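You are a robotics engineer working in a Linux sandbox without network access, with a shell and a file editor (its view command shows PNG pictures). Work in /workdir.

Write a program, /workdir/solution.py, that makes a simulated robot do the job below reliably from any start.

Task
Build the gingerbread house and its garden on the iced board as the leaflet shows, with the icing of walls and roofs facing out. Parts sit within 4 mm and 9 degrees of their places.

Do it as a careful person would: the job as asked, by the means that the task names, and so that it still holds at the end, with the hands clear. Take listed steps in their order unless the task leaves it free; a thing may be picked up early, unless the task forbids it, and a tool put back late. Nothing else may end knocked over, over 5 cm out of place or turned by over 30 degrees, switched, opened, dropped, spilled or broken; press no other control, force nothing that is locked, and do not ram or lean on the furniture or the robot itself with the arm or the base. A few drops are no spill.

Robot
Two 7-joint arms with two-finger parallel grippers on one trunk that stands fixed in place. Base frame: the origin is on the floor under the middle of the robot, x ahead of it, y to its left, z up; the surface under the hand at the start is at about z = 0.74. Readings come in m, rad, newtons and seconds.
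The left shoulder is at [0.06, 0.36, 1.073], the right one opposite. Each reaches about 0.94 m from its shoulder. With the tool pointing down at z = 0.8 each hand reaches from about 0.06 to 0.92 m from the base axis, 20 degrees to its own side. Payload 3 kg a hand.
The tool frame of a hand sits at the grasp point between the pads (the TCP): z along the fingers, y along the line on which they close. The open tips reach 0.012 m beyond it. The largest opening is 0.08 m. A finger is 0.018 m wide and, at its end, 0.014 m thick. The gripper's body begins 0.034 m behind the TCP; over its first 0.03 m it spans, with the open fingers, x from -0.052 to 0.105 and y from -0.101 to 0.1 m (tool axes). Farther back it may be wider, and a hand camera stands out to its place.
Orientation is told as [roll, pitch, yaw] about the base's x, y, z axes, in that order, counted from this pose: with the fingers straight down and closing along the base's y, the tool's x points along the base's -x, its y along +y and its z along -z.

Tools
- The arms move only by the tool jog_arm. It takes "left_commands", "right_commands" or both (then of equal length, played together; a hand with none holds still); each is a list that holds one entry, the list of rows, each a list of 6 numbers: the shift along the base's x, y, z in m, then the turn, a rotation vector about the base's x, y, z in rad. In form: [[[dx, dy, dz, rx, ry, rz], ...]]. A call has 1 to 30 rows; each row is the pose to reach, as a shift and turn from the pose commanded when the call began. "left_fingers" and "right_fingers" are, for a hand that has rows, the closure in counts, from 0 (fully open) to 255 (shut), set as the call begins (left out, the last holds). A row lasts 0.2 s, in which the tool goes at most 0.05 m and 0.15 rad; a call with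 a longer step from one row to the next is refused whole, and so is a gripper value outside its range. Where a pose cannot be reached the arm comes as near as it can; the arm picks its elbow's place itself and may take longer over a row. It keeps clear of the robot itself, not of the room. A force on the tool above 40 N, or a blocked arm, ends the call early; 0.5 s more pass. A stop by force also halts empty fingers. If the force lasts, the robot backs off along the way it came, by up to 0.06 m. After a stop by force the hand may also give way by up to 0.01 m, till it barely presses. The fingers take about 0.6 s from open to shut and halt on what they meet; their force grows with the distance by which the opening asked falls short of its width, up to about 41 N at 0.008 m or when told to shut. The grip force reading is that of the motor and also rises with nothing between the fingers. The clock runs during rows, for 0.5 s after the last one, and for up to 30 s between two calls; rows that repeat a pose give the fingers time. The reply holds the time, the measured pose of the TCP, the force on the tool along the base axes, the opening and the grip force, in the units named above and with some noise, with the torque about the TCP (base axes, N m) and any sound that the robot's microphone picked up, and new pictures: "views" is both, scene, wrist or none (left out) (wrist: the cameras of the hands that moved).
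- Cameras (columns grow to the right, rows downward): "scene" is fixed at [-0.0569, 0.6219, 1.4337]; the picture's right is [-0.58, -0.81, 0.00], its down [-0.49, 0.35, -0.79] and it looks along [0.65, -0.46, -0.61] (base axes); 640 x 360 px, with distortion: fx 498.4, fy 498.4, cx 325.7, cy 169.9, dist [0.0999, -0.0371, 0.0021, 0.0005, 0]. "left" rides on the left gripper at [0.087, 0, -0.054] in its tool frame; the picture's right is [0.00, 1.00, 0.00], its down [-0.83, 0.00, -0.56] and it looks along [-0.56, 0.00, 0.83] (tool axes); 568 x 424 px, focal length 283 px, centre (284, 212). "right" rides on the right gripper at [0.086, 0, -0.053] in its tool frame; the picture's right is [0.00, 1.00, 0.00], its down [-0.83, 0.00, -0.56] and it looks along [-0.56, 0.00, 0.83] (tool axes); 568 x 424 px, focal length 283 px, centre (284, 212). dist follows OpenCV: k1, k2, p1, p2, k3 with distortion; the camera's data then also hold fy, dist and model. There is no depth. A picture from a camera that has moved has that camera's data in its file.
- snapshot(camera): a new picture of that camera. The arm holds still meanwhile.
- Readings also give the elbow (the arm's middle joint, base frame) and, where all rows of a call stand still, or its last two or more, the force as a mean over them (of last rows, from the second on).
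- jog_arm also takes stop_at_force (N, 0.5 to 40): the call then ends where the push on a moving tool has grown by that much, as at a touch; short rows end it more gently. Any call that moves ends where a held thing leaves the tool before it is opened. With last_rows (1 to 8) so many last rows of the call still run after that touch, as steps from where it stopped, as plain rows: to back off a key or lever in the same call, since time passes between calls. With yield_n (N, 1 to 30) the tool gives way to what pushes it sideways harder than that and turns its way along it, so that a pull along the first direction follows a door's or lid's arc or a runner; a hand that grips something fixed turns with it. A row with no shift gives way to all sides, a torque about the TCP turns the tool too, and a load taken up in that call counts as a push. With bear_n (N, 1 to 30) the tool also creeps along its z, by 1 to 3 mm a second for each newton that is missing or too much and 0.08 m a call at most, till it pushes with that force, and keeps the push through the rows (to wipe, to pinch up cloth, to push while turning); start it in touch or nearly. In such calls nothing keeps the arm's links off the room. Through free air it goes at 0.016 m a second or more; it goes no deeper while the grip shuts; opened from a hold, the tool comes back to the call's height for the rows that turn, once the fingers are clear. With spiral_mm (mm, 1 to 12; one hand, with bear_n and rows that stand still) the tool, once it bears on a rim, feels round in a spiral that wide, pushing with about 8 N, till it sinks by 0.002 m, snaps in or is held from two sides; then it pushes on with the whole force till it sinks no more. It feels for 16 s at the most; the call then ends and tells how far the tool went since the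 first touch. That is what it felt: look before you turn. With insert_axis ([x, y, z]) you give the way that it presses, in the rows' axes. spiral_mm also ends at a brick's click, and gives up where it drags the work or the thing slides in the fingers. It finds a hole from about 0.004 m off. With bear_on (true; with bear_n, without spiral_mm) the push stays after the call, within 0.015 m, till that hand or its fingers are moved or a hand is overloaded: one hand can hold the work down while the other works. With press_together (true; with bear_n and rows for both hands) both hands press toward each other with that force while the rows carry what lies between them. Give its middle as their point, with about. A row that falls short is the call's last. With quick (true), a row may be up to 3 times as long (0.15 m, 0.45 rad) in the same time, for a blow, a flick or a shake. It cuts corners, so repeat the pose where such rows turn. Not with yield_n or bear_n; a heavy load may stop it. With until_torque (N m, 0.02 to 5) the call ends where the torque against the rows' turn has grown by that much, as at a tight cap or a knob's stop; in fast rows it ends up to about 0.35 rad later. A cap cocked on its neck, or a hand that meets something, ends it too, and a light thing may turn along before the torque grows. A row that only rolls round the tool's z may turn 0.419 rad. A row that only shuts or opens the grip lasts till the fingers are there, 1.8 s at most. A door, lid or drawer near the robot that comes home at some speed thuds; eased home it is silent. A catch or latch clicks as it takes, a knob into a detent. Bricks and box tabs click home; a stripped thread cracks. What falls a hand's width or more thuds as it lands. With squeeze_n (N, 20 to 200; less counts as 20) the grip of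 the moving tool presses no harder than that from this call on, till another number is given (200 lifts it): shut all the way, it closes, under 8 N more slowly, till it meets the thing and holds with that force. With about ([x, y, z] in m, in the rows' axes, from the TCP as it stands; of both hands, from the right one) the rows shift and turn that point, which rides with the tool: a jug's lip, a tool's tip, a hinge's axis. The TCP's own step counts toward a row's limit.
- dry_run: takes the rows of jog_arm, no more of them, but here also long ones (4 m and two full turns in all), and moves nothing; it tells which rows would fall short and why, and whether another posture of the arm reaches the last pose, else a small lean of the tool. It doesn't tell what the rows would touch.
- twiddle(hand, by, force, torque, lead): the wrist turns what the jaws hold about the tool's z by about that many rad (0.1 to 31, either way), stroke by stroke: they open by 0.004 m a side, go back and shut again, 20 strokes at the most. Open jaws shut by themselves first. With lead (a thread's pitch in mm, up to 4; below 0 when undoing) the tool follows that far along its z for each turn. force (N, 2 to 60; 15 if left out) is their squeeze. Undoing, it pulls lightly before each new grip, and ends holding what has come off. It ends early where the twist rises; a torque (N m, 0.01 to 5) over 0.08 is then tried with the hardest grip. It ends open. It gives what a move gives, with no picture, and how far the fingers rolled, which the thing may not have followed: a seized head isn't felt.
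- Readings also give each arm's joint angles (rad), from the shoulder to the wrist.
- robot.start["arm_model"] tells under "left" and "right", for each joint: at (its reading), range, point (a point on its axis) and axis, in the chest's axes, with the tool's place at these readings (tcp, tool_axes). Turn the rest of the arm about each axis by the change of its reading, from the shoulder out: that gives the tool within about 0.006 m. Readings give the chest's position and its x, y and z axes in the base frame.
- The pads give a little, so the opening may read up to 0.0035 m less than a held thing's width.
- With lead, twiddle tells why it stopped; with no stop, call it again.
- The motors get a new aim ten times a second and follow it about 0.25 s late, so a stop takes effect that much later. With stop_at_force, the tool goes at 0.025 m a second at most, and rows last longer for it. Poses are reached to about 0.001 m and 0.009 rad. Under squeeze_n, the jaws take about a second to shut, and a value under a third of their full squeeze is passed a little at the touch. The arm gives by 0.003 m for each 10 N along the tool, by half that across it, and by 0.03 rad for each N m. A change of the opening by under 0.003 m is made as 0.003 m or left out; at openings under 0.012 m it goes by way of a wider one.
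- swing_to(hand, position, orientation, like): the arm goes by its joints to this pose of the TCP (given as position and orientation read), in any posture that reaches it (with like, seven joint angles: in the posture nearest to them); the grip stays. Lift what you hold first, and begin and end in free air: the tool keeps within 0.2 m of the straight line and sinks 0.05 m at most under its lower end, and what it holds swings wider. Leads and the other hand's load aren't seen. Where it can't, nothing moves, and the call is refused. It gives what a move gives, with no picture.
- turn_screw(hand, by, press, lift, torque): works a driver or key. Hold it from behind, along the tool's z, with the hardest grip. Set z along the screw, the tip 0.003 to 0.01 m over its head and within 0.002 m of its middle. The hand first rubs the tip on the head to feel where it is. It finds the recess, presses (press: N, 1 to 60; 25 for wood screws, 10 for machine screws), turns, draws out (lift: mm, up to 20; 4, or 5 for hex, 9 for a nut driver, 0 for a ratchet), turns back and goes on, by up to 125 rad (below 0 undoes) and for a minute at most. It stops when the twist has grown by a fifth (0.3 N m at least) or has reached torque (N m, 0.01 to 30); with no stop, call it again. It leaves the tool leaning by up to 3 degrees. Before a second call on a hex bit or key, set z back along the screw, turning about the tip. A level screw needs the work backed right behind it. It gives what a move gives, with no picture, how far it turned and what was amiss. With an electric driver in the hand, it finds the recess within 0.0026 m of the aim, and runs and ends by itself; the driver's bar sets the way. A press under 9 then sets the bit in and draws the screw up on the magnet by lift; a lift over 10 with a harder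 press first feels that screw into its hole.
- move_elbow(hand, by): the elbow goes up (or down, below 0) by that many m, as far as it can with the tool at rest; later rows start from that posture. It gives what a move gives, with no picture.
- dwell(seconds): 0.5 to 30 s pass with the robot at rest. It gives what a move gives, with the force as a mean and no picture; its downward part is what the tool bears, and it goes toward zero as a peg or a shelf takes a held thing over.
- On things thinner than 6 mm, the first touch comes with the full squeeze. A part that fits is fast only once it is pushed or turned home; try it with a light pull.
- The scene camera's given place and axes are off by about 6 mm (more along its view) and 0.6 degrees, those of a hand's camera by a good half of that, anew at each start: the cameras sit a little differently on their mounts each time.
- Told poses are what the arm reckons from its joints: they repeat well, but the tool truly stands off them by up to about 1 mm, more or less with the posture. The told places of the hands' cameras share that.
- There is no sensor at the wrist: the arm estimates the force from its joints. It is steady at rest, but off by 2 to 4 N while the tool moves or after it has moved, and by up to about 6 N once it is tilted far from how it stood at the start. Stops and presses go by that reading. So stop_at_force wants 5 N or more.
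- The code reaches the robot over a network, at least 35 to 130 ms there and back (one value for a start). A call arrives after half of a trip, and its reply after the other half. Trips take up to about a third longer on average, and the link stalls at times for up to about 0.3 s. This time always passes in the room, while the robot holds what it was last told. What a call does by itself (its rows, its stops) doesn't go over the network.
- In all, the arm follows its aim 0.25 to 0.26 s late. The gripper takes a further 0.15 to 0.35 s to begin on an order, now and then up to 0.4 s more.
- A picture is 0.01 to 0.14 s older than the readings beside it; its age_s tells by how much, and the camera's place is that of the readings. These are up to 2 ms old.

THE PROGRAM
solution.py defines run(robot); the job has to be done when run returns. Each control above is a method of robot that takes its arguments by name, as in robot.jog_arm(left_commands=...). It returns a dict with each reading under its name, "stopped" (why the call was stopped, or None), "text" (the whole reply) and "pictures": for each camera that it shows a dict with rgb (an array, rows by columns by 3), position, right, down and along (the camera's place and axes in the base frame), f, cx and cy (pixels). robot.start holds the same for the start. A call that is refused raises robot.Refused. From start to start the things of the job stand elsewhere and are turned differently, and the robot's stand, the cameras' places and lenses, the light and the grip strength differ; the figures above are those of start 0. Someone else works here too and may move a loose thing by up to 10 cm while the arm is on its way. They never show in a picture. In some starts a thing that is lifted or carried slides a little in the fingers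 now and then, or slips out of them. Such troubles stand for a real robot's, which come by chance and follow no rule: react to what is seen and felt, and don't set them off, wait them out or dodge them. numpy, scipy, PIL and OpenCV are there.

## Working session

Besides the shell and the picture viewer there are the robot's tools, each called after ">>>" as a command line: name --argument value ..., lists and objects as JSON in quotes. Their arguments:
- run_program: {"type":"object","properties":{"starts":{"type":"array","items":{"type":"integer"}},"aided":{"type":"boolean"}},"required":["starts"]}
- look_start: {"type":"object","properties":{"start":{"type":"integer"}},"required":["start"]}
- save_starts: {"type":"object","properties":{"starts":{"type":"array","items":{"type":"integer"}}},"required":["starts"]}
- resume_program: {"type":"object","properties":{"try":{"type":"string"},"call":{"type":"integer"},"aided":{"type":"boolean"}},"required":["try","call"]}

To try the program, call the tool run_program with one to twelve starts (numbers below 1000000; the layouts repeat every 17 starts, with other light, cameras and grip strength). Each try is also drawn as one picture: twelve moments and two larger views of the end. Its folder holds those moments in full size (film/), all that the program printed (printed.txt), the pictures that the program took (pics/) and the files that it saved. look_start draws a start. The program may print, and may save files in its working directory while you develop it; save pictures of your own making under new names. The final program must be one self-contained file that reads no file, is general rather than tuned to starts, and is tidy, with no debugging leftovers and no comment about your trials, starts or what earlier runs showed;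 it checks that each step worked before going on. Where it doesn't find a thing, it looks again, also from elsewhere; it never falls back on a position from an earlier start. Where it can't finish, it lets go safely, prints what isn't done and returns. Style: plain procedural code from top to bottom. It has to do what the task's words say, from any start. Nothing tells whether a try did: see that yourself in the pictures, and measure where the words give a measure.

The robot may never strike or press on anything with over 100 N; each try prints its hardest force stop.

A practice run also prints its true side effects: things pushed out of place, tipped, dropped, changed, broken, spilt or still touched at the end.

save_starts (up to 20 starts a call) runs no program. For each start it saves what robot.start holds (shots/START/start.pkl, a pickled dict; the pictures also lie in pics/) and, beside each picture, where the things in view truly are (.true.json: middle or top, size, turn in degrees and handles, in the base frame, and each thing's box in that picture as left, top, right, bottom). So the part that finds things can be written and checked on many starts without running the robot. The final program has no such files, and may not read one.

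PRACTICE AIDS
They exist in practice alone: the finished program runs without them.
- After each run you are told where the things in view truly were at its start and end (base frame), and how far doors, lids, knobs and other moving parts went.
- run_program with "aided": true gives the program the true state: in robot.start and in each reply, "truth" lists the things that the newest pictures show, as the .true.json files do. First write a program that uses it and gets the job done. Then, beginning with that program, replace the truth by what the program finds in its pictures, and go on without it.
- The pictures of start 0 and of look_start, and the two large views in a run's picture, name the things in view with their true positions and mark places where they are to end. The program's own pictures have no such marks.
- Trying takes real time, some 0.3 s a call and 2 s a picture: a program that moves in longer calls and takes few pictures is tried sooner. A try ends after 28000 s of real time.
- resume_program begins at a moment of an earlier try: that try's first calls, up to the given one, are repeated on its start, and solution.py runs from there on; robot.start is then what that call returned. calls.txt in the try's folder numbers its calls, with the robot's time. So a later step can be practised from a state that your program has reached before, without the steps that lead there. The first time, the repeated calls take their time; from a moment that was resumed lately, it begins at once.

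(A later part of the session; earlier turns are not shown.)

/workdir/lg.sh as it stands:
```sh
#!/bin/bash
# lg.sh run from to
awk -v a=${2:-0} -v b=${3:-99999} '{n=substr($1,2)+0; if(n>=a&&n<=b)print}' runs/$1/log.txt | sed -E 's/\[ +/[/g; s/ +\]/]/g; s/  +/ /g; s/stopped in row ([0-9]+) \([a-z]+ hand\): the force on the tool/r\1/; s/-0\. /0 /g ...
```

```bash
cd /workdir; ./lg.sh 029_start139 419 3000 190 | grep -v "try without\|STEP\|NEAR\|watch" | sed -n 1,230p
```

```text
[452 1003s] REVIEW fence lost s0.01
[452 1003s] REVIEW red gumdrop lost s0.00
[452 1003s] search window gable s0.18 [667.3 -220.2 746.7][79.6 45.1 57.2]
[452 1003s] search fence s0.72 [687.4 -253.8 742.5][-71.5 -64.6 65.2]
[452 1003s] search red gumdrop s0.85 [632.8 -231.8 739.9][-0.4 0.1 82.6]
[452 1003s] search window gable s0.91 [763.3 -206.1 753.1][80.2 -46.6 -47.6]
[452 1003s] PLAN window gable 23s r w65 p[-49 10 31] z[0.08 -0.25 -0.97] c2.7 g3.5 s0.0 > MEET l w6 p[20 0 86] z[-0.03 -0.87 -0.5] c1.1 g8.0 s0.0[0.62 -0.2 0.89]
[456 1037s] grip s0.71 c1.0 n143 stay/5 [0.1 0.3 -0.6][0.1 0.1 -0.] TRUE[-10. -3.8 1.8] y-61 tilt90
[459 1044s] opening 0.0622 w65.1 8.5 F [-1.3, -0.3, 1.2]
[460 1044s] STOP right stopped in row 1 (right hand): the held thing left the tool; the comma F [-0.8, -0.9, -0.4] at [0.7126, -0.1778, 0.7677]
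[460 1044s] TROUBLE the window gable slipped out of the right hand s0.71 n143
[492 1114s] search window gable s0.70 [763.2 -206.7 750.7][78.7 -43.4 -47.6]
[492 1114s] PLAN window gable 23s r w65 p[-49 10 31] z[0.02 -0.26 -0.97] c3.7 g3.2 s0.0 > MEET l w6 p[20 0 86] z[0.09 -0.54 -0.84] c1.1 g8.0 s0.0[0.61 -0.16 0.89]
[497 1147s] grip s0.41 c1.0 n141 stay/7 [0 0. 0.1][0.1 -0.1 0.] TRUE[-9.2 -4.3 1.6] y-59 tilt90
[501 1155s] opening 0.0589 w65.1 4.4 F [0.2, -1.0, -0.8]
[504 1157s] STOP right stopped in row 21 (right hand): the held thing left the tool; the comm F [-0.5, -2.6, -0.9] at [0.6389, -0.1828, 0.8579]
[504 1162s] TROUBLE the window gable slipped out of the right hand s0.41 n141
[537 1232s] REVIEW red gumdrop lost s0.00
[537 1232s] search window gable s0.66 [614.7 -143. 763.9][100.8 10. 25.5]
[537 1232s] search red gumdrop s0.92 [625.4 -252.7 748.8][55.3 -81.7 54.6]
[537 1232s] PLAN window gable 8s r w65 p[55 12 30] z[-0.49 -0.21 -0.85] c2.6 g8.0 s0.0 > MEET l w6 p[0 0 1] z[0.98 0.17 -0.12] c0.3[0.58 -0.15 0.95]
[541 1254s] grip s0.51 c1.0 n464 stay/5 [0 -0.1 -0.3][0.1 -0.2 -0.1] TRUE[1.6 -5.7 -0.8] y21 tilt100
[548 1266s] TROUBLE the right hand did not get hold of the window gable: the fingers shut to 55 mm s0.51 n464
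[581 1335s] REVIEW window gable [-8.9 -5.3 -0.7][-1. 0.9 6.9] s0.63
[581 1335s] PLAN window gable 8s r w65 p[55 12 30] z[-0.47 -0.28 -0.84] c3.5 g8.0 s0.0 > MEET l w6 p[0 0 1] z[-0.06 -0.56 -0.83] c0.3[0.65 -0.17 0.99]
[586 1355s] grip s0.51 c1.0 n461 stay/5 [0 0 -0.3][0 -0.1 -0.] TRUE[4. -8.3 -1.2] y28 tilt99
[594 1368s] TROUBLE the right hand did not get hold of the window gable: the fingers shut to 55 mm s0.51 n461
[627 1436s] REVIEW window gable [-8.5 -3.9 -1.1][-0.8 -0.1 4.8] s0.63
[627 1436s] PLAN window gable 7s r w65 p[55 12 30] z[-0.44 -0.33 -0.83] c3.5 g7.8 s0.0 > MEET l w6 p[0 0 1] z[-0.14 -0.99 -0.06] c0.3[0.64 0.3 0.95]
[632 1455s] grip s0.54 c1.0 n463 stay/5 [0. -0.1 -0.5][0.2 -0.2 -0.1] TRUE[5.8 -9.8 -0.] y33 tilt98
[639 1468s] TROUBLE the right hand did not get hold of the window gable: the fingers shut to 55 mm s0.54 n463
[672 1536s] REVIEW window gable [-6.1 -16.6 -2.4][-0.6 0.8 10.8] s0.65
[672 1536s] REVIEW fence [5.6 -2.4 0.][0. 0. 0.6] s0.89
[672 1536s] PLAN window gable 7s r w65 p[55 12 30] z[-0.38 -0.41 -0.83] c3.7 g4.4 s0.0 > MEET l w6 p[0 0 1] z[0.97 0.24 -0.1] c0.3[0.61 -0.25 0.88]
[677 1555s] grip s0.63 c1.0 n465 MOVED from 0.43/5 [-2. 2.5 0.5][0.4 0.5 -0.6] TRUE[9.9 -8.4 1.1] y44 tilt96
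[684 1568s] TROUBLE the right hand did not get hold of the window gable: the fingers shut to 55 mm s0.63 n465
[717 1637s] REVIEW window gable [-1.6 -21.5 -7.8][-5.4 -3. 14.8] s0.09
[717 1637s] REVIEW red gumdrop lost s0.00
[717 1637s] REVIEW fence [1.6 -4.5 0.7][0.5 7.9 2.4] s0.21
[717 1637s] search red gumdrop s0.67 [648.9 -274.5 754.3][116.2 11.3 -29.6]
[717 1637s] PLAN window gable 0s None
[717 1637s] PLAN window gable 0s None
[717 1637s] TURN window gable 6s None
[717 1637s] ROUGH window gable 4s l w73 p[42 5 29] z[0.02 -0.13 -0.99] c2.5 g5.7 s0.0
[722 1662s] grip s0.61 c1.0 n294 stay/5 [0.6 -0.3 0.2][-0.3 -0.1 -0.2] TRUE[7. -0.7 1.4] y59 tilt91
[726 1670s] opening 0.0672 w73.3 4.2 F [-1.4, 0.0, 1.4]
[727 1670s] STOP left stopped in row 7 (left hand): the held thing left the tool; the comman F [-3.1, 0.9, -2.9] at [0.6347, -0.1679, 0.7897]
[727 1672s] TROUBLE the window gable slipped out of the left hand s0.61 n294
[759 1736s] search window gable s0.58 [584. -190.2 750.9][-53.5 88.5 -75.6]
[759 1736s] REVIEW fence [1.4 -1.4 -0.7][-0.3 -7.9 1.6] s0.23
[759 1736s] PLAN window gable 0s None
[759 1736s] PLAN window gable 0s None
[759 1736s] TURN window gable 5s None
[759 1736s] ROUGH window gable 6s r w74 p[33 4 32] z[-0.04 0.23 -0.97] c2.0 g5.0 s0.0
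[762 1757s] grip s0.64 c1.0 n382 MOVED from 0.48/5 [-2.1 0.3 -2.7][-1.7 -1.3 -1.8] TRUE[6.7 3. 4.] y70 tilt89
[765 1763s] opening 0.0706 w73.7 4.3 F [-0.6, -0.9, -0.2]
[766 1765s] SETDOWN right
[805 1849s] REVIEW red gumdrop lost s0.00
[805 1849s] search window gable s0.60 [648.9 -298.6 761.9][48.3 -115. -96.]
[805 1849s] search red gumdrop None
[805 1849s] search red gumdrop None
[841 1914s] TABLE 0s missing [] 0
[841 1914s] PLAN window gable 33s r w65 p[-53 4 30] z[-0.03 -0.23 -0.97] c1.9 g3.7 s0.0 > MEET l w6 p[11 0 89] z[-0.2 -0.71 -0.68] c0.6 g8.0 s0.0[0.59 -0.1 0.93]
[846 1950s] grip s0.55 c1.0 n325 MOVED from 0.40/7 [1.5 0.4 -1.7][-0.7 0.8 1.1] TRUE[-8.3 9.5 1.1] y-138 tilt100
[848 1953s] STOP right r8 changed by as muc F [0.3, -0.7, 0.9] at [0.6685, -0.2387, 0.7639]
[852 1960s] opening 0.0587 w65.1 4.5 F [0.1, -0.9, 0.3]
[855 1962s] STOP right stopped in row 19 (right hand): the held thing left the tool; the comm F [1.5, -3.8, 0.0] at [0.643, -0.0976, 0.9096]
[855 1967s] TROUBLE the window gable slipped out of the right hand s0.55 n325
[857 1967s] STOP right stopped in row 17 (right hand): the held thing left the tool; the comm F [-0.4, 0.7, -0.2] at [0.6125, -0.5164, 1.0276]
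[857 1971s] TROUBLE the right hand was stopped on its way: stopped in row 17 (right hand): the held thing left the tool; the commanded pose is now the measured one s0.55 n325
[887 2026s] search window gable None
[887 2026s] search window gable None
[923 2087s] search window gable s0.25 [630.8 -667.9 749.7][-77.3 -68.9 56.9]
[923 2087s] TABLE 1s missing ['window gable'] 1
[935 2111s] search window gable s0.56 [626.4 -671.9 739.5][58.9 -74. -80.2]
[935 2111s] PLAN window gable 0s None
[935 2111s] PLAN window gable 0s None
[935 2111s] TURN window gable 6s None
[935 2111s] PUSH window gable 0s None
[935 2111s] ROUGH window gable 5s r w8 p[-60 -10 60] z[-0.54 -0.32 -0.78] c3.2 g1.6 s0.0
[940 2136s] grip s0.58 c1.0 n253 MOVED from 0.20/5 [3. -0.3 -0.][-0.8 -0.4 0.7] TRUE[-3.3 -0.2 -0.2] y79 tilt90
[948 2149s] TROUBLE the right hand did not get hold of the window gable: the fingers shut to 2 mm s0.58 n253
[974 2193s] REVIEW roof [1.6 2.3 -0.][0 0 -1.1] s0.87
[974 2193s] REVIEW window gable [11.7 4.2 2.6][0.4 -5. -3.6] s0.62
[974 2193s] PLAN window gable 46s r w65 p[-49 -10 31] z[0.01 0.26 -0.97] c4.3 g0.9 s0.0 > MEET l w6 p[20 0 86] z[0.05 -0.72 -0.69] c1.1 g8.0 s0.0[0.64 -0.13 0.86]
[979 2233s] grip s0.46 c1.0 n304 MOVED from 0.30/7 [0.6 -2.9 0.6][-0.8 -0.8 -1.9] TRUE[-6.6 0.7 1.] y76 tilt90
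[986 2246s] TROUBLE the right hand did not get hold of the window gable: the fingers shut to 55 mm s0.46 n304
[1012 2291s] REVIEW window gable lost s0.32
[1012 2291s] search window gable s0.55 [637.1 -653.6 740.6][66.1 -71.4 -73.4]
[1012 2291s] PLAN door gable 3s l w6 p[1 0 84] z[0 -0.26 -0.97] c0.4 g8.0 s0.0 > l w6 p[1 0 84] z[0 -0.26 -0.97] c0.5 g8.0 s0.0 GOAL
[1018 2316s] grip s0.82 c1.0 n115 MOVED from 0.62/2 [-2. -0.3 0.4][0.1 1.6 -0.7] TRUE[0.9 1.1 1.] y-90 tilt0
[1022 2324s] opening 0.0058 w6.0 21.9 F [1.1, 1.9, 0.2]
[1028 2333s] held s0.92 n567 stay/1 ch [-0.2 0.6 0.2][0.2 0.1 0.] goal [-0.8 0.7 86.1][0.3 0 -0.3] TRUE[0.3 1. 0.4] y-90 tilt0
[1032 2337s] held s0.93 n483 stay/1 ch [0. 0. 0.][0. 0. 0.] goal [-0.4 0. 68.9][0.3 0. -0.3] TRUE[-0.1 0.6 0.6] y-90 tilt0
[1037 2348s] held s0.86 n408 stay/2 ch [0.2 0.1 -0.][0 -0.1 -0.] goal [0 0.2 0.5][0.3 -0.1 -0.3] TRUE[0.6 0.4 1.1] y-90 tilt0
[1041 2353s] PLACED door gable s0.89 n443 stay/1 [-0.6 -0.2 -0.][0 -0.1 -0.1] TRUE[0.2 0.5 1.4] y-90 tilt0
[1041 2353s] PLAN door 7s r w6 p[1 0 29] z[0 0.26 -0.97] c0.1 g8.0 s0.0 > r w6 p[1 0 29] z[0. 0.26 -0.97] c0.2 g8.0 s0.0 REST
[1050 2383s] grip s0.75 c1.0 n120 MOVED from 0.67/3 [0.4 -0.5 0.1][-0.4 0 -0.6] TRUE[0.3 0.6 1.] y-90 tilt0
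[1054 2391s] opening 0.005 w6.0 18.7 F [-0.1, -0.1, 0.4]
[1057 2393s] STOP right stopped in row 8 (right hand): the held thing left the tool; the comma F [-0.8, -2.1, -0.4] at [0.6402, -0.2883, 0.8221]
[1057 2395s] TROUBLE the door slipped out of the right hand s0.75 n120
[1089 2464s] search door s0.72 [619.1 -365.4 751.7][71.5 69.2 -67.1]
[1089 2464s] PLAN door 2s r w6 p[-6 0 7] z[0. 0. -1.] c0.5 g7.0 s0.0 > MEET l w6 p[6 0 38] z[0 -0.83 -0.56] c2.0 g4.3 s1.0[0.69 -0.19 0.91]
[1095 2481s] grip s0.77 c1.0 n108 MOVED from 0.56/3 [1. 1.5 -0.5][-0.3 -0.2 -0.8] TRUE[-0.7 -0.3 0.8] y150 tilt90
[1099 2488s] opening 0.005 w6.0 20.4 F [0.1, 1.0, 1.1]
[1108 2510s] held s0.56 n204 MOVED from 0.46/8 ch [0.1 -3.7 -3.1][-9.9 2.6 -3.6] goal [-17.1 29.2 164.8][-6.7 -16.3 -13.3] TRUE[-3.2 -2.1 3.9] y80 tilt19
[1108 2510s] grip s0.56 c1.0 n204 MOVED from 0.46/8 [0.1 -3.7 -3.1][-9.9 2.6 -3.6] TRUE[-3.2 -2.1 3.9] y80 tilt19
[1112 2517s] opening 0.0042 w6.0 19.3 F [-5.1, 1.3, 1.9]
[1116 2526s] PLAN door 0s l w6 p[6 0 39] z[-0.87 0. -0.5] c0.0 > l w6 p[6 0 39] z[0.71 0.5 -0.5] c1.7 g4.6 s1.0 GOAL
[1127 2552s] held s0.63 n164 MOVED from 0.43/10 ch [-0.6 0.4 4.8][-4.2 6. -0.2] goal [-1.1 0.4 93.9][-4.2 6.1 -0.2] TRUE[1.8 0.8 1.1] y-145 tilt12
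[1131 2555s] TROUBLE the door is not seen well in the left hand s0.22 n105
[1136 2567s] held s0.55 n170 MOVED from 0.47/8 ch [-0.9 -0.9 -1.2][-2.8 3.9 0.2] goal [-1.9 -0.4 27.1][-2.7 3.8 0.2] TRUE[1.3 0. 0.5] y-145 tilt4
[1136 2567s] PLAN door 4s l w6 p[12 1 33] z[-0.95 0 -0.31] c0.0 > MEET r w6 p[0 0 2] z[-0.66 0.33 -0.68] c0.4[0.63 -0.31 0.9]
[1151 2606s] held s0.58 n175 stay/5 ch [0. 0. 0.][-0.1 0 0.1] goal [-59.6 -318.8 151.2][31.2 -135.3 -38.6] TRUE[-2.9 1.4 -2.9] y179 tilt132
[1151 2606s] grip s0.58 c1.0 n175 stay/5 [0. 0. 0.][-0.1 0 0.1] TRUE[-2.9 1.4 -2.9] y179 tilt132
[1155 2614s] opening 0.0029 w6.0 18.0 F [2.0, -3.2, 0.9]
[1159 2623s] PLAN door 1s r w6 p[0 0 2] z[0 0. 1.] c0.0 > MEET l w6 p[-6 0 38] z[0.13 -0.56 -0.82] c2.0 g4.3 s0.0[0.61 -0.28 0.96]
[1167 2644s] held s0.13 n201 stay/5 ch [-2. 16.5 20.4][-78.8 28.1 -32.2] goal [-81.5 -268. 230.2][96.9 127.2 10.2] TRUE[2.8 9.6 2.8] y-18 tilt90
[1167 2644s] grip s0.13 c1.0 n201 stay/5 [0.4 -0.1 0.1][0. 0 -0.1] TRUE[2.8 9.6 2.8] y-18 tilt90
[1171 2652s] opening 0.0032 w6.0 21.4 F [-3.5, 0.8, -1.4]
[1175 2661s] PLAN door 0s l w6 p[-6 0 39] z[0.87 0. -0.5] c0.0 > l w6 p[-6 0 39] z[0.71 0.5 -0.5] c1.7 g4.4 s0.0 GOAL
[1185 2688s] held s0.56 n105 MOVED from 0.20/6 ch [-2.1 -0.8 3.][-0.4 0.6 0.] goal [-3.3 -0.3 92.][-0.3 0.9 0.3] TRUE[2.7 1.7 -0.9] y35 tilt0
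[1189 2692s] TROUBLE the door is not seen well in the left hand s0.25 n51
[1194 2701s] held s0.67 n133 MOVED from 0.45/5 ch [2.2 1.9 0.4][1.9 -2.7 0.1] goal [1.1 2.6 28.6][1.8 -2.6 0.4] TRUE[1.3 -0.4 -2.2] y35 tilt1
[1194 2701s] PLAN door 0s l w6 p[-5 -1 36] z[0.84 0 -0.54] c0.0 > l w6 p[-5 -1 36] z[0.69 0.48 -0.54] c3.6 g1.8 s0.0 GOAL
[1208 2732s] held s0.60 n114 stay/5 ch [0. 0.2 0.][0. 0 0.] goal [-0.6 0.6 88.1][0.3 0.3 0.2] TRUE[1.2 0.1 -0.1] y35 tilt3
[1212 2736s] TROUBLE the door is not seen well in the left hand s0.30 n59
[1218 2748s] held s0.66 n138 stay/5 ch [-0.1 0.1 0.][0 0 0.] goal [-1.3 1. 27.8][0.2 -0.1 0.3] TRUE[2. -0.4 -1.8] y35 tilt2
[1218 2748s] PLAN door 0s l w6 p[-5 -1 36] z[0.84 0 -0.54] c0.0 > l w6 p[-5 -1 36] z[0.69 0.48 -0.54] c4.6 g1.8 s0.0 GOAL
[1231 2780s] held s0.59 n124 stay/5 ch [0 0.3 0.][0 0 0.] goal [-0.9 0.3 88.9][0. 0.2 0.1] TRUE[1.5 0.3 1.2] y35 tilt3
[1235 2784s] TROUBLE the door is not seen well in the left hand s0.04 n68
[1242 2796s] held s0.64 n147 MOVED from 0.53/5 ch [0.6 0.4 2.6][0.3 -0.5 0.1] goal [0.2 0.9 30.9][0.2 -0.4 0.4] TRUE[1.6 -1.2 -2.8] y35 tilt3
[1242 2796s] PLAN door 2s l w6 p[-6 -1 33] z[0.84 0 -0.55] c0.0 > l w6 p[-6 -1 33] z[0 -0.84 -0.55] c2.5 g8.0 s2.0 REST
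[1257 2835s] held s0.62 n137 MOVED from 0.31/5 ch [-0.6 2.3 -2.4][2.5 -0.1 -0.1] goal [-0.9 2.1 25.5][2.4 -0.1 0.4] TRUE[-1.6 -2.1 0.8] y-90 tilt3
[1261 2839s] held s0.69 n135 MOVED from 0.61/5 ch [0.1 -0.3 -1.2][0.4 -0.1 -0.1] goal [0.1 0 9.6][0.6 -0.2 0.2] TRUE[-1.6 -1.6 1.6] y-90 tilt1
[1262 2839s] STOP left r7 changed by as much F [-1.8, -0.7, 1.2] at [0.7585, 0.1103, 0.7969]
[1265 2844s] held s0.70 n106 stay/5 ch [-0.2 0.1 -0.][0. 0 -0.] goal [0.4 -0.1 6.8][0.3 -0.3 0.1] TRUE[-1.8 -1.7 2.3] y-90 tilt0
[1269 2848s] held s0.70 n135 stay/5 ch [0.2 0.1 -0.][0. 0. 0.] goal [0.1 -0.3 11.1][0.4 -0.2 -0.4] TRUE[-1.6 -1.5 2.] y-90 tilt0
[1270 2848s] STOP left r7 changed by as much F [-4.4, 0.1, 0.0] at [0.7595, 0.1105, 0.7967]
[1273 2852s] held s0.69 n107 stay/5 ch [-0.1 0 -0.][0 0 -0.] goal [1.1 0.1 6.6][0.3 0.1 -0.5] TRUE[-1.7 -1.9 2.5] y-91 tilt0
[1276 2855s] held s0.60 n135 stay/5 ch [0 0. -0.][0. 0 -0.] goal [-0.1 0.5 12.9][0.8 -0.2 -0.] TRUE[-1.4 -1.1 2.2] y-90 tilt1
[1280 2859s] held s0.68 n136 stay/5 ch [0.1 -0.1 0.1][0 0 -0.] goal [-1.6 0.1 11.4][0.3 0.1 -0.1] TRUE[-1. -1.9 2.7] y-90 tilt0
[1281 2859s] STOP left r7 changed by as much F [-4.6, -0.3, 3.3] at [0.7576, 0.1098, 0.7967]
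[1284 2864s] held s0.68 n111 stay/5 ch [-0.2 -0.1 -0.1][0 0 -0.] goal [-0.7 -0.6 6.7][0.3 0. 0.] TRUE[-0.9 -1.2 2.4] y-90 tilt0
[1288 2868s] held s0.68 n135 stay/5 ch [0.4 -0.1 0.1][0 0. 0.] goal [-0.7 -0.5 11.2][0.3 0.1 -0.1] TRUE[-1.8 -1.2 1.9] y-90 tilt0
[1289 2868s] STOP left r7 changed by as much F [-2.5, -0.2, 1.3] at [0.7576, 0.1098, 0.7964]
[1292 2872s] held s0.69 n109 stay/5 ch [0 0.1 0.1][0 0. -0.] goal [-0.5 -0.8 6.3][0.1 0.1 -0.1] TRUE[-1.1 -1. 2.7] y-90 tilt0
[1296 2876s] held s0.70 n133 stay/5 ch [-0.4 0.1 0.2][0. -0.1 -0.] goal [0.9 0.8 10.8][0.1 0 -0.2] TRUE[-1.4 -1.6 2.3] y-90 tilt0
[1297 2876s] STOP left r7 changed by as much F [-3.4, 0.6, -2.0] at [0.7584, 0.112, 0.7958]
[1300 2881s] held s0.69 n110 stay/5 ch [0.1 -0.2 -0.1][0 0 -0.] goal [0 1.5 6.5][0.1 0. -0.2] TRUE[-1.5 -1.3 2.6] y-90 tilt0
[1304 2885s] held s0.70 n137 stay/5 ch [-0.1 0.2 0.1][0. 0. -0.] goal [-0.3 0.2 11.6][-0.1 -0.1 -0.] TRUE[-1.2 -1.1 2.5] y-90 tilt0
[1305 2885s] STOP left r7 changed by as much F [-2.5, 1.4, -0.1] at [0.7589, 0.1106, 0.7961]
[1308 2890s] held s0.67 n110 stay/5 ch [0.1 -0.1 0.][0 0. -0.] goal [0.6 -0.1 6.4][-0.4 -0.1 -0.2] TRUE[-1.1 -1.9 2.7] y-90 tilt1
[1312 2893s] held s0.67 n135 stay/5 ch [0. 0.1 0.1][0. 0 -0.] goal [0.2 -1.5 11.1][0. -0.4 -0.1] TRUE[-1.6 -1.4 2.] y-90 tilt0
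[1313 2893s] STOP left r7 changed by as much F [-3.1, 0.0, 1.4] at [0.7585, 0.1094, 0.796]
[1316 2898s] held s0.68 n107 stay/5 ch [0 -0.1 0.][0 0 -0.] goal [0.6 -1.2 6.3][0 -0.4 -0.1] TRUE[-1. -1.7 2.7] y-90 tilt0
[1319 2901s] held s0.60 n136 stay/5 ch [0 0 0.1][0 0 -0.] goal [1.2 -0.6 13.2][0.2 -0.1 0.2] TRUE[-1.7 -1.2 1.9] y-90 tilt0
[1322 2904s] held s0.70 n136 stay/5 ch [0.1 -0.1 0.1][0 0 -0.] goal [-0.4 0.7 11.4][0.1 -0.1 0.2] TRUE[-1.1 -1.6 2.7] y-90 tilt0
[1323 2904s] STOP left r7 changed by as much F [-2.7, 0.3, 0.5] at [0.7578, 0.1116, 0.7959]
[1326 2908s] held s0.67 n110 stay/5 ch [-0.2 0.2 -0.][0. 0. -0.] goal [-0.5 0.8 6.4][0.1 -0.1 0.1] TRUE[-1. -1.6 2.7] y-90 tilt1
[1330 2912s] held s0.73 n137 stay/5 ch [0.2 -0.1 0.][0 0 -0.] goal [-0.8 -1. 11.1][-0.2 -0.1 -0.1] TRUE[-1.7 -1.9 1.9] y-90 tilt1
[1331 2912s] STOP left r7 changed by as much F [-4.5, 0.7, 1.3] at [0.7569, 0.1104, 0.796]
[1334 2917s] held s0.69 n109 stay/5 ch [0. 0. 0.1][0 0. -0.] goal [-1.4 -0.6 6.6][-0.2 -0.1 -0.2] TRUE[-1.2 -1.3 2.5] y-90 tilt1
[1338 2921s] held s0.69 n137 stay/5 ch [-0.1 0.2 0.1][0. 0 -0.] goal [1.2 0. 10.7][-0.2 -0.1 -0.2] TRUE[-1.7 -0.9 2.4] y-90 tilt1
[1339 2921s] STOP left r7 changed by as much F [-4.7, -0.5, -0.3] at [0.76, 0.1112, 0.7955]
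[1342 2926s] held s0.70 n110 stay/5 ch [-0.2 0. 0.1][0 0 -0.] goal [1.7 0.5 6.2][-0.2 -0.1 -0.2] TRUE[-1.2 -1.4 2.9] y-90 tilt1
[1346 2930s] held s0.63 n137 stay/5 ch [0.2 -0.2 0.][0 0. 0.] goal [1.2 0.3 11.3][-0.2 -0.1 -0.2] TRUE[-1.7 -1.3 2.8] y-90 tilt1
[1347 2930s] STOP left r7 changed by as much F [-3.9, 1.0, 0.2] at [0.7598, 0.1107, 0.7954]
[1350 2934s] held s0.68 n108 stay/5 ch [0 -0.1 0.1][0 0 -0.] goal [1.6 -0.1 6.1][-0.2 -0.1 -0.3] TRUE[-1.1 -1.9 3.] y-90 tilt1
[1354 2938s] held s0.70 n139 MOVED from 0.62/5 ch [0.2 -0.2 0.3][-0.3 0.1 0.1] goal [-1.8 0.7 11.2][-0.5 0 -0.1] TRUE[-1.8 -1.7 1.9] y-90 tilt1
[1355 2938s] STOP left r7 changed by as much F [-2.8, -0.2, 1.0] at [0.7563, 0.111, 0.7956]
[1358 2943s] held s0.67 n110 stay/5 ch [-0.1 0 -0.1][0 0 -0.] goal [-1.7 0.3 6.8][-0.1 -0.3 0.4] TRUE[-1.8 -1.2 2.3] y-90 tilt0
[1361 2946s] held s0.70 n136 stay/5 ch [-0.2 0.2 0.1][0. 0. -0.] goal [-2.3 0.5 12.5][-0.8 -0.4 -0.1] TRUE[-1.1 -1.6 2.7] y-90 tilt1
[1365 2950s] held s0.69 n139 stay/5 ch [0.3 -0.1 0.1][0 0. 0.] goal [0.2 -1.7 11.2][-0.5 0. -0.2] TRUE[-1.7 -1.3 2.] y-90 tilt1
[1366 2950s] STOP left r7 changed by as much F [-4.9, -2.0, -0.4] at [0.7582, 0.1093, 0.795]
[1369 2954s] held s0.67 n110 stay/5 ch [0 -0.1 0.][0 0 -0.] goal [0. -1.6 6.3][-0.1 -0.1 -0.1] TRUE[-1.5 -1.3 2.7] y-90 tilt1
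[1373 2958s] held s0.70 n134 stay/5 ch [-0.2 0.2 0.1][0. 0 -0.] goal [-0.2 1.7 11.1][-0.1 -0.1 -0.2] TRUE[-1.3 -1.6 1.9] y-90 tilt1
[1376 2962s] held s0.69 n101 stay/5 ch [-0.1 -0.2 -0.1][0 0 -0.] goal [-0.2 2.5 0.4][-0.1 -0.1 -0.2] TRUE[-1.3 -1.4 1.7] y-90 tilt1
[1380 2967s] PLACED door s0.61 n179 MOVED from 0.42/5 [-2. -0.8 0.][0 -0.1 -1.7] TRUE[0.5 0.9 1.1] y-90 tilt0
[1380 2967s] PLAN door 1s l w6 p[-6 0 38] z[-0.03 -0.87 -0.5] c0.8 g8.0 s0.0 > l w6 p[-6 0 38] z[0.71 0.5 -0.5] c5.5 g4.3 s0.0 GOAL
[1386 2985s] grip s0.48 c1.0 n119 MOVED from 0.21/7 [-1.4 0.6 -0.3][0.1 0.5 -0.1] TRUE[1.8 0.4 1.3] y-90 tilt0
[1390 2993s] opening 0.0032 w6.0 21.9 F [-1.9, 1.5, 0.0]
[1402 3018s] held s0.57 n103 MOVED from 0.47/5 ch [-1.8 -0.6 -0.5][-1.5 1.8 0.1] goal [-2.7 -0.6 88.6][-1.6 1.9 0.1] TRUE[1.7 0.6 3.7] y35 tilt1
[1406 3022s] held s0.41 n44 stay/1 ch [0. 0.2 0.][0 0 0.] goal [1.1 0.3 27.1][-0.1 0.2 0.1] TRUE[-0.5 0.2 2.9] y35 tilt1
[1409 3026s] held s0.37 n60 stay/1 ch [0. 0.3 0.][0. 0 0.] goal [-0.3 0.4 10.9][-0.1 0.2 0.1] TRUE[-0.2 -0.9 2.2] y35 tilt1
[1412 3029s] held s0.46 n51 stay/1 ch [-0.2 0.1 -0.][0 0. 0.] goal [-0.2 0.1 0.3][-0.1 0.2 0.1] TRUE[-0.3 -0.6 2.7] y35 tilt1
[1434 3069s] PLACED door s0.67 n348 stay/5 [0 0.4 -0.][0 -0.1 0.] TRUE[-0.3 -0.8 1.1] y35 tilt0
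[1434 3069s] PLAN tall fir foot 3s l w6 p[0 0 74] z[0. 0. -1.] c0.3 g8.0 s0.0 > l w6 p[0 0 74] z[0 0. -1.] c0.3 g8.0 s0.0 GOAL
[1440 3087s] grip s0.88 c1.0 n211 MOVED from 0.68/2 [-0.9 -1.1 0.2][-0.2 1. -1.] TRUE[0. 1.5 1.2] y-90 tilt0
[1444 3094s] opening 0.0056 w6.0 20.9 F [0.6, 3.1, 1.2]
[1449 3101s] held s0.76 n382 MOVED from 0.32/17 ch [0 -0.7 -16.2][-0.6 0.2 0.7] goal [1.5 -0.6 11.1][-0.9 0 0.6] TRUE[-2.1 0.9 0.4] y-90 tilt1
[1453 3105s] held s0.82 n384 stay/2 ch [0. 0.1 -0.1][0 0 0.] goal [-0.1 -0.5 10.8][-0.1 0.1 0.1] TRUE[-1.5 0.1 0.6] y-91 tilt1
[1454 3105s] STOP left r6 changed by as much F [-1.7, 2.4, 0.9] at [0.7584, 0.1067, 0.8521]
[1457 3109s] held s0.77 n380 stay/2 ch [0.1 -0.1 -0.1][0 0. -0.] goal [-0.2 0.4 8.][-0.1 0.1 0.] TRUE[-2.4 0.2 0.4] y-91 tilt1
[1461 3113s] held s0.78 n383 stay/2 ch [0.3 0.1 0.][0. -0.1 -0.] goal [0.4 0.1 11.][-0.1 0 0.] TRUE[-2. 0.5 0.5] y-91 tilt1
[1462 3113s] STOP left r7 changed by as much F [-0.7, 2.3, -0.5] at [0.759, 0.107, 0.8517]
[1465 3118s] held s0.79 n384 stay/2 ch [-0.7 0.2 -0.][0.1 0.3 0.1] goal [0.2 0.3 8.3][0 0.3 0.1] TRUE[-3. 0.3 1.1] y-91 tilt1
[1468 3120s] held s0.77 n386 stay/2 ch [-0.2 -0.2 0.1][0 0.1 0.] goal [0.1 0.4 13.3][-0.1 0.4 0.1] TRUE[-2. 0.2 1.1] y-91 tilt1
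[1471 3123s] held s0.78 n385 stay/2 ch [0. -0.1 -0.1][0 0.1 -0.] goal [-1.3 0.2 11.4][-0.1 0.5 0.1] TRUE[-2.6 0.4 1.] y-91 tilt1
[1473 3124s] STOP left r6 changed by as much F [-0.3, 3.0, 2.0] at [0.7556, 0.1066, 0.8523]
[1476 3128s] held s0.80 n384 stay/2 ch [-0.3 0.3 0.1][0.1 0.1 0.] goal [-1.6 -0.2 8.3][0.1 -0.1 0.1] TRUE[-1.9 -0.1 1.1] y-91 tilt1
[1480 3132s] held s0.75 n383 stay/2 ch [0.1 -0.1 0.1][0 0. 0.] goal [0.2 -0.3 10.6][0. -0.1 0.1] TRUE[-1.7 -0.1 0.8] y-91 tilt0
[1481 3132s] STOP left r6 changed by as much F [-0.1, 1.0, 1.7] at [0.7583, 0.1068, 0.8522]
[1484 3137s] held s0.77 n387 stay/2 ch [-0.1 -0.2 -0.][0 0.1 -0.] goal [0.9 -0.2 8.2][0. 0 0.1] TRUE[-2.4 -0.1 0.3] y-91 tilt1
[1489 3141s] held s0.78 n388 stay/2 ch [0.1 0.1 0.][0. 0. -0.] goal [-0.6 0.8 10.9][0.2 0.2 -0.1] TRUE[-2.1 -0.1 0.5] y-91 tilt1
[1492 3145s] held s0.75 n348 stay/2 ch [-0.3 0.2 -0.1][0.1 0 -0.] goal [-0.3 0.7 0.9][0.2 0.2 -0.2] TRUE[-2.4 0 0.5] y-91 tilt0
[1496 3150s] PLACED tall fir foot s0.85 n433 stay/2 [-0.8 0.5 0.][0 -0.1 -0.1] TRUE[-1.7 0.1 1.4] y-91 tilt0
[1496 3150s] PLAN short fir foot 2s r w6 p[4 0 46] z[0 0.26 -0.97] c0.4 g8.0 s0.0 > r w6 p[4 0 46] z[0 0.26 -0.97] c0.5 g8.0 s0.0 GOAL
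[1504 3173s] grip s0.71 c1.0 n169 stay/3 [0. 0 -0.][0 0 -0.] TRUE[0.6 0.5 0.4] y-90 tilt0
[1508 3180s] opening 0.0061 w6.0 26.9 F [0.0, -1.4, -0.2]
[1513 3187s] held s0.78 n256 stay/2 ch [-0.2 -0.1 0.2][0. 0. 0.] goal [-0.1 -0.6 28.5][0. 0.2 0.1] TRUE[-0.4 0.3 0.9] y-90 tilt0
[1516 3191s] held s0.83 n245 stay/2 ch [-0.3 -0.2 0.1][0 -0.1 0.] goal [-0.4 -0.1 11.3][0. 0.1 0.2] TRUE[0. 0.7 1.2] y-90 tilt0
[1519 3195s] held s0.80 n213 stay/2 ch [0.2 0 0.1][0. 0 -0.] goal [0. 0.1 0.8][0. 0.1 0.2] TRUE[-0.4 0.5 0.7] y-90 tilt0
[1523 3200s] PLACED short fir foot s0.84 n376 stay/2 [0.3 0.2 0.1][0 -0.1 0.1] TRUE[-0.6 0.5 0.4] y-90 tilt0
[1523 3200s] PLAN tall fir tip 2s l w37 p[0 0 63] z[0.26 0 -0.97] c1.2 g8.0 s0.0 > l w37 p[0 0 63] z[0 0.26 -0.97] c1.2 g8.0 s0.0 GOAL
[1531 3222s] grip s0.85 c1.0 n194 MOVED from 0.69/2 [0.5 -0.1 0.3][0.3 -1.5 0.3] TRUE[0.8 0.7 0.6] y-90 tilt0
[1535 3230s] opening 0.0355 w37.0 11.5 F [-0.1, 1.2, 0.6]
[1540 3238s] held s0.76 n436 MOVED from 0.67/5 ch [0.3 0 0.1][-1.2 -0.8 0.2] goal [1.3 0.2 98.9][-1.2 -0.8 -0.2] TRUE[-2. 1.2 1.1] y0 tilt1
[1544 3243s] held s0.75 n413 stay/5 ch [0.1 0.2 -0.2][0.1 -0.1 -0.] goal [0. -0.1 82.2][0. -0.1 -0.2] TRUE[-2. 0.4 0.7] y0 tilt0
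[1548 3254s] held s0.58 n242 stay/5 ch [0.3 0. 0.1][0.1 -0.2 -0.] goal [0.7 -1.1 0.3][0.1 -0.3 -0.2] TRUE[-1.6 1.4 0.6] y0 tilt0
[1552 3260s] PLACED tall fir tip s0.76 n363 MOVED from 0.65/2 [0 -0.4 0.][0 -0.1 -0.6] TRUE[-1.9 0.7 0.9] y0 tilt0
[1552 3260s] PLAN short fir tip 1s r w32 p[0 -1 47] z[0.26 0. -0.97] c1.3 g8.0 s0.0 > r w32 p[0 -1 47] z[0 0.26 -0.97] c1.4 g8.0 s0.0 GOAL
[1560 3278s] grip s0.82 c1.0 n148 MOVED from 0.72/2 [0.4 0.3 0.2][0.1 -1. 0.1] TRUE[0.7 0.3 0.7] y-90 tilt0
[1567 3290s] TROUBLE the right hand did not get hold of the short fir tip: the fingers shut to 22 mm s0.82 n148
[1598 3350s] REVIEW short fir tip lost s0.03
[1598 3350s] search short fir tip s0.87 [857.6 -386.4 756.6][-77.6 77.6 -62.8]
[1598 3350s] PLAN short fir tip 8s r w41 p[0 -11 28] z[0.32 0.01 -0.95] c2.5 g8.0 s0.0 > MEET l w50 p[0 11 11] z[-0.16 -0.91 -0.38] c2.5[0.61 -0.27 0.88]
[1604 3375s] grip s0.77 c1.0 n230 stay/2 [0.2 0.2 0.][0. 0. -0.] TRUE[-0.2 0.1 -0.1] y-90 tilt102
[1608 3383s] opening 0.0399 w41.4 8.4 F [-0.9, 1.4, 1.4]
[1617 3401s] held s0.65 n377 MOVED from 0.49/5 ch [-0.4 -2.2 -0.8][2.3 0.7 0.1] goal [-148.7 -384.1 118.3][173.1 -19.2 5.2] TRUE[1.2 -0.6 0.9] y168 tilt172
```

```bash
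cd /workdir; ./lg.sh 029_start139 1618 5000 170 | grep -v "try without\|STEP\|NEAR\|watch" | sed -n 1,110p; grep -h -A3 "w65.1\|w34.0" runs/0*/log.txt | grep -c "opening"; grep -n "opening.*w65.1" runs/0*/log.txt | cut -c1-110
```

```text
[1622 3410s] held s0.69 n387 stay/3 ch [0.6 0.3 0.3][-0.1 0.1 -0.1] goal [-148.3 -383.8 118.4][173. -19.2 5.1] TRUE[0.8 -0.9 0.8] y168 tilt172
[1622 3410s] PLAN short fir tip 1s None
[1622 3410s] PLAN short fir tip 11s r w41 p[0 -10 27] z[-0.01 0.85 0.53] c0.0 > MEET l w32 p[0 11 44] z[0.19 -0.94 -0.27] c3.1 g8.0 s0.0[0.66 -0.2 0.97]
[1631 3442s] held s0.65 n358 stay/5 ch [0.2 0.1 0.2][-0.1 0. -0.] goal [-101.4 -309. 211.1][-133.5 -9.9 32.8] TRUE[-6.2 1.6 -1.3] y-163 tilt131
[1631 3442s] grip s0.65 c1.0 n358 stay/5 [0.2 0.1 0.2][-0.1 0. -0.] TRUE[-6.2 1.6 -1.3] y-163 tilt131
[1635 3449s] opening 0.0304 w32.0 7.5 F [-5.2, 1.9, 0.5]
[1639 3459s] PLAN short fir tip 2s l w32 p[0 12 44] z[0. -0.87 -0.5] c0.0 > l w32 p[0 12 44] z[0.87 0 -0.5] c0.6 g8.0 s0.0 REST
[1648 3481s] held s0.72 n314 MOVED from 0.56/5 ch [2.7 -0.5 -0.6][-0.3 -2.2 0.4] goal [2.7 -0.6 27.7][-0.3 -2.3 0.4] TRUE[-1.4 1. 0.3] y90 tilt0
[1652 3485s] held s0.78 n312 stay/2 ch [0.1 -0.2 -0.1][0. 0 -0.] goal [0.1 0.2 10.8][0.1 -0.1 -0.] TRUE[-2. 0.3 0.1] y89 tilt2
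[1653 3485s] STOP left r6 changed by as much F [0.1, -0.2, -0.3] at [0.696, -0.1977, 0.7977]
[1656 3490s] held s0.79 n310 stay/2 ch [0 0 -0.][0. 0. 0.] goal [0.3 -0.9 9.][-0.1 -0.4 -0.] TRUE[-2. 1.3 -0.1] y89 tilt2
[1660 3494s] held s0.79 n311 stay/2 ch [-0.2 0. 0.1][0. 0. 0.] goal [-1.2 0.7 10.6][0.3 0. 0.] TRUE[-1.8 0.8 0.3] y89 tilt2
[1661 3494s] STOP left r6 changed by as much F [-1.0, 0.7, -1.3] at [0.6957, -0.1971, 0.7979]
[1664 3498s] held s0.78 n309 stay/2 ch [-0.1 0.1 -0.1][0. 0 0.] goal [-0.9 -0.2 8.9][0.2 0. 0.1] TRUE[-1. 0.7 0.1] y89 tilt1
[1667 3501s] held s0.74 n311 stay/5 ch [0 0.1 -0.][0. -0.1 0.] goal [-1.4 0.5 12.4][0 0.3 0.1] TRUE[-1.7 1. 0.5] y89 tilt2
[1670 3504s] held s0.78 n309 stay/2 ch [0 0.1 -0.][0. 0 0.] goal [0.7 0.1 10.2][0. 0.2 0.2] TRUE[-1.8 1.3 0.7] y89 tilt2
[1673 3508s] held s0.77 n265 stay/2 ch [0.3 0.1 0.][0.1 -0.1 -0.] goal [0.9 -0.1 0.7][-0.1 0.1 0.1] TRUE[-0.9 0.6 0.2] y89 tilt1
[1677 3513s] PLACED short fir tip s0.74 n332 stay/5 [0.3 0 0.][0. 0 0.1] TRUE[-1.3 0.5 0.9] y89 tilt0
[1677 3513s] PLAN short fir tip 1s r w32 p[0 0 48] z[0. 0. -1.] c1.3 g8.0 s0.0 > r w32 p[0 0 48] z[0 0. -1.] c1.3 g8.0 s0.0 GOAL
[1688 3542s] grip s0.85 c1.0 n176 MOVED from 0.64/2 [-0.6 0.4 0.5][-0.2 -2.1 -0.4] TRUE[1.5 0.1 0.4] y89 tilt0
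[1692 3550s] opening 0.0304 w32.0 12.7 F [-0.6, -1.0, 2.9]
[1697 3559s] held s0.58 n372 stay/5 ch [-0.3 -0.4 -0.3][-0.1 0. 0.] goal [0.2 -0.9 76.3][-0.2 0.1 0.3] TRUE[-0.7 -0.7 0.7] y0 tilt2
[1700 3562s] held s0.62 n356 stay/5 ch [0 -0.1 -0.2][0 0 -0.] goal [-0.6 0.1 60.][-0.2 0.1 0.3] TRUE[0.1 -0.6 1.] y0 tilt2
[1704 3572s] held s0.54 n255 stay/5 ch [0 0.1 -0.1][0. 0.1 0.] goal [-0.7 0.4 -0.5][-0.2 0.1 0.3] TRUE[0.2 -0.9 1.5] y0 tilt2
[1708 3577s] PLACED short fir tip s0.69 n303 stay/5 [-0.2 0.2 0.1][0 -0.1 0.3] TRUE[-0.3 0.4 0.9] y0 tilt0
[1708 3577s] PLAN red gumdrop 1s None
[1708 3577s] PLAN red gumdrop 1s None
[1708 3577s] TURN red gumdrop 0s None
[1708 3577s] ROUGH red gumdrop 6s r w28 p[-5 8 15] z[-0.12 -0.01 -0.99] c0.8 g5.0 s0.0
[1715 3621s] grip s0.81 c1.0 n78 MOVED from 0.68/2 [0.6 -1.1 0.1][0.2 -0.2 -2.7] TRUE[36.7 724.8 4.4] y65 tilt0
[1718 3627s] opening 0.0255 w27.9 5.1 F [-0.9, -1.0, 0.8]
[1719 3629s] SETDOWN right
[1722 3632s] STOP right r10 changed by as mu F [-1.1, -3.0, 1.2] at [0.5842, -0.2892, 0.7579]
[1756 3706s] search red gumdrop s0.92 [599.8 -290.2 747.9][80.9 -53.4 -64.]
[1756 3706s] PLAN red gumdrop 6s None
[1756 3706s] PLAN red gumdrop 9s None
[1756 3706s] TURN red gumdrop 0s None
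[1756 3706s] ROUGH red gumdrop 7s r w17 p[0 8 23] z[-0.2 -0.07 -0.98] c0.6 g4.2 s0.0
[1762 3752s] grip s0.94 c1.0 n90 MOVED from 0.71/2 [-1.6 -0.4 -0.1][0.2 -0.6 -0.1] TRUE[100.2 730.9 4.6] y65 tilt0
[1766 3759s] opening 0.0156 w17.1 9.3 F [1.3, -0.6, -0.4]
[1767 3762s] SETDOWN right
[1807 3845s] search red gumdrop s0.95 [592.8 -261.7 748.][71.6 -70.7 -76.4]
[1807 3845s] PLAN red gumdrop 13s l w17 p[0 7 14] z[0.7 -0.06 -0.71] c2.5 g1.8 s0.0 > l w17 p[0 7 14] z[0.42 0.03 -0.91] c4.3 g5.5 s1.6 REST
[1818 3888s] grip s0.82 c1.0 n75 MOVED from 0.71/2 [-0.6 -0.9 0.2][0. 0.2 -0.1] TRUE[106.8 699.8 4.2] y65 tilt0
[1822 3895s] opening 0.0161 w17.2 11.5 F [-1.7, -1.6, -1.8]
[1828 3907s] held s0.73 n130 stay/2 ch [0. -0.1 -0.1][0. 0. -0.] goal [-0.2 0.4 20.1][-0.2 0. 0.1] TRUE[76.4 690.7 -21.3] y65 tilt0
[1831 3911s] held s0.72 n136 stay/4 ch [0.1 0.2 0.1][0. 0 0.] goal [0.1 -0.3 2.9][-0.2 0 0.1] TRUE[76.1 691.4 -4.1] y65 tilt0
[1834 3914s] held s0.76 n131 stay/2 ch [0.2 -0.1 0.1][0. 0 -0.] goal [0. -0.1 1.][-0.2 0 0.1] TRUE[76.2 691.2 -2.2] y65 tilt0
[1838 3919s] PLACED red gumdrop s0.84 n168 MOVED from 0.48/2 [-2.8 -0.6 -3.2][1.6 -19.9 -0.] TRUE[82. 692. 0.7] y65 tilt0
[1838 3919s] PLAN red gumdrop 6s r w17 p[0 -1 22] z[-0.26 0. -0.97] c0.9 g8.0 s0.0 > r w17 p[0 -1 22] z[0.21 -0.15 -0.97] c1.5 g3.2 s0.2 GOAL
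[1847 3948s] grip s0.86 c1.0 n83 MOVED from 0.60/2 [-2.5 0.1 0.2][0.1 0.2 0.1] TRUE[84.5 691.9 0.5] y65 tilt0
[1851 3955s] opening 0.0159 w17.2 8.8 F [0.8, -0.9, 0.1]
[1857 3969s] held s0.88 n71 MOVED from 0.72/2 ch [-1.2 0.4 0.3][-0.6 -1.1 -0.] goal [-0.2 0.2 25.9][-0.6 -1.1 0.] TRUE[25.9 408.3 -41.8] y65 tilt0
[1860 3972s] held s0.88 n87 stay/1 ch [0. -0.2 0.1][0 0 -0.] goal [-0.8 -0.5 7.8][-0.6 -1.1 0.] TRUE[26.5 408.9 -23.6] y65 tilt0
[1863 3976s] held s0.76 n46 stay/2 ch [0.1 0.1 0.][0. 0 -0.] goal [-0.3 -0.4 1.1][-0.6 -1.1 0.] TRUE[26. 408.9 -17.] y65 tilt0
[1867 3981s] PLACED red gumdrop s0.96 n108 stay/1 [0.1 0.1 -2.6][0 -0.1 0.] TRUE[25.4 408.4 -13.3] y65 tilt0
[1867 3981s] PLAN red gumdrop 3s l w17 p[0 -1 22] z[-0.26 -0.04 -0.97] c0.9 g8.0 s0.0 > l w17 p[0 -1 22] z[0.21 0.15 -0.97] c1.5 g3.2 s0.2 GOAL
[1875 4005s] grip s0.90 c1.0 n84 MOVED from 0.75/2 [-1.3 -0.3 0.2][0 0.1 -0.] TRUE[1.2 1.1 0.5] y65 tilt0
[1879 4012s] opening 0.0156 w17.2 10.9 F [-1.3, 0.8, 1.2]
[1887 4030s] held s0.78 n97 MOVED from 0.44/2 ch [-2.1 -1.1 -0.1][0.7 -0.6 -0.] goal [-1.8 -0.8 25.8][0.8 -0.6 -0.] TRUE[-0.5 0.4 -0.6] y-84 tilt0
[1890 4034s] held s0.81 n114 stay/2 ch [0. 0. -0.][0 0 0.] goal [-0.9 0. 9.][0.8 -0.6 -0.] TRUE[0.6 0.7 0.2] y-84 tilt0
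[1893 4037s] held s0.68 n55 stay/5 ch [0. 0 0.][0 0. 0.] goal [0.4 0.1 0.8][0.8 -0.6 -0.] TRUE[0.3 0.5 0.4] y-84 tilt1
[1897 4042s] PLACED red gumdrop s0.94 n103 stay/1 [0.3 0 -2.5][0 -0.1 0.] TRUE[-0.7 0.6 0.7] y-84 tilt0
[1897 4042s] PLAN yellow gumdrop 6s l w17 p[0 0 23] z[0. 0. -1.] c0.9 g8.0 s0.0 > l w17 p[0 0 23] z[0 0. -1.] c1.1 g4.0 s0.0 GOAL
[1904 4059s] grip s0.88 c1.0 n90 stay/1 [-0.2 0.5 0.2][0. 0 0.] TRUE[126. 23.2 14.5] y-84 tilt0
[1908 4066s] opening 0.0158 w17.2 9.3 F [-0.6, 0.0, 1.0]
[1913 4074s] held s0.75 n105 stay/2 ch [0.1 0 0.2][0. 0 -0.] goal [0.8 0.5 29.][-0.1 -0.3 0.] TRUE[32.8 -60. -28.4] y-84 tilt0
[1916 4078s] held s0.73 n107 stay/2 ch [0. -0.1 0.2][0. 0 -0.] goal [0.5 0 11.3][-0.1 -0.3 -0.] TRUE[33.1 -59.5 -10.6] y-84 tilt0
[1919 4082s] held s0.68 n58 stay/4 ch [0 0. 0.][0. 0 -0.] goal [-0.6 -0.1 0.6][0 -0.2 -0.] TRUE[34.1 -59.4 0.1] y-84 tilt0
[1923 4087s] PLACED yellow gumdrop s0.91 n113 stay/1 [-0.3 -0.3 -0.1][0 -0.1 -0.] TRUE[33.8 -59.2 0.7] y-84 tilt0
[1923 4087s] PLAN yellow gumdrop 3s l w17 p[0 0 23] z[0. 0 -1.] c0.9 g8.0 s0.0 > l w17 p[0 0 23] z[0 0. -1.] c1.1 g4.0 s0.0 GOAL
[1928 4105s] grip s0.89 c1.0 n90 MOVED from 0.78/2 [0.5 1.3 0.3][0.1 0.4 -0.] TRUE[25.1 -527.5 14.4] y-84 tilt0
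[1932 4112s] opening 0.0154 w17.2 11.0 F [-2.6, 2.0, 1.5]
[1936 4115s] STOP left stopped in row 10 (left hand): the held thing left the tool; the comma F [-2.2, 2.7, -0.7] at [0.5828, 0.3346, 0.8351]
[1936 4118s] TROUBLE the yellow gumdrop slipped out of the left hand s0.89 n90
[1970 4190s] search yellow gumdrop None
[1970 4190s] search yellow gumdrop None
[2007 4260s] search yellow gumdrop None
[2007 4260s] TABLE 0s missing ['yellow gumdrop'] 0
[2043 4327s] search yellow gumdrop None
[2043 4327s] TABLE 1s missing ['yellow gumdrop'] 0
[2073 4395s] search yellow gumdrop None
[2073 4395s] search yellow gumdrop None
[2110 4467s] search yellow gumdrop None
[2110 4467s] TABLE 0s missing ['yellow gumdrop'] 0
[2146 4532s] search yellow gumdrop None
[2146 4532s] TABLE 1s missing ['yellow gumdrop'] 0
[2146 4532s] TROUBLE no yellow gumdrop was found s0.96 n412
[2146 4532s] CAP
[2146 4532s] END left wall [0 -0.1 0.][0 -0.1 0.]
[2146 4532s] END right wall [-0.2 0.5 0.][0 -0.1 -0.5]
[2146 4532s] END rear gable [-165.3 -652.9 -18.9][-3.6 -90. -3.5]
[2146 4532s] END front gable [-0.7 0.1 -0.][0 -0.1 -0.1]
[2146 4532s] END door [0 0.4 -0.][0 -0.1 0.]
[2146 4532s] END left roof [-211.8 324. -122.1][35.3 -35. -84.3]
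[2146 4532s] END right roof [-211.7 384.2 -78.2][-35.4 34.9 -84.2]
[2146 4532s] END ridge [-49.7 245.4 -102.2][0. -0.1 90.]
[2146 4532s] END chimney [157.2 288.4 -130.3][0 -0.1 3.9]
[2146 4532s] END tall fir foot [-0.8 0.5 0.][0 -0.1 -0.1]
[2146 4532s] END short fir foot [0.3 0.2 0.1][0 -0.1 0.1]
[2146 4532s] END tall fir tip [-0.6 0 0.][0 -0.1 -0.6]
[2146 4532s] END short fir tip [0 0.3 0.1][0 -0.1 0.3]
[2146 4532s] END left red gumdrop [0.1 0.1 -0.1][0 -0.1 0.]
[2146 4532s] END right red gumdrop [0.3 0 -0.][0 -0.1 0.]
[2146 4532s] END left yellow gumdrop [-0.3 -0.3 -0.1][0 -0.1 -0.]
[2146 4532s] END right yellow gumdrop [-0.2 59.7 -0.1][0 -0.1 -0.]
[2146 4532s] END left fence [66.6 -354.6 -11.1][-1. -90.1 -0.9]
[2146 4532s] END right fence [66.7 -168.6 -11.1][-1. -90.1 -0.9]
9
runs/029_start139/log.txt:51:[276 578s]   opening 0.0622 w65.1 4.2 F [-1.6, -0.1, 5.1]
runs/029_start139/log.txt:59:[322 690s]   opening 0.0622 w65.1 4.6 F [-1.9, -1.6, 6.1]
runs/029_start139/log.txt:67:[368 814s]   opening 0.0624 w65.1 4.2 F [-1.2, -0.4, 3.7]
runs/029_start139/log.txt:75:[414 927s]   opening 0.0625 w65.1 4.9 F [-0.5, 0.0, 3.8]
runs/029_start139/log.txt:88:[459 1044s]   opening 0.0622 w65.1 8.5 F [-1.3, -0.3, 1.2]
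runs/029_start139/log.txt:96:[501 1155s]   opening 0.0589 w65.1 4.4 F [0.2, -1.0, -0.8]
runs/029_start139/log.txt:171:[852 1960s]   opening 0.0587 w65.1 4.5 F [0.1, -0.9, 0.3]
```

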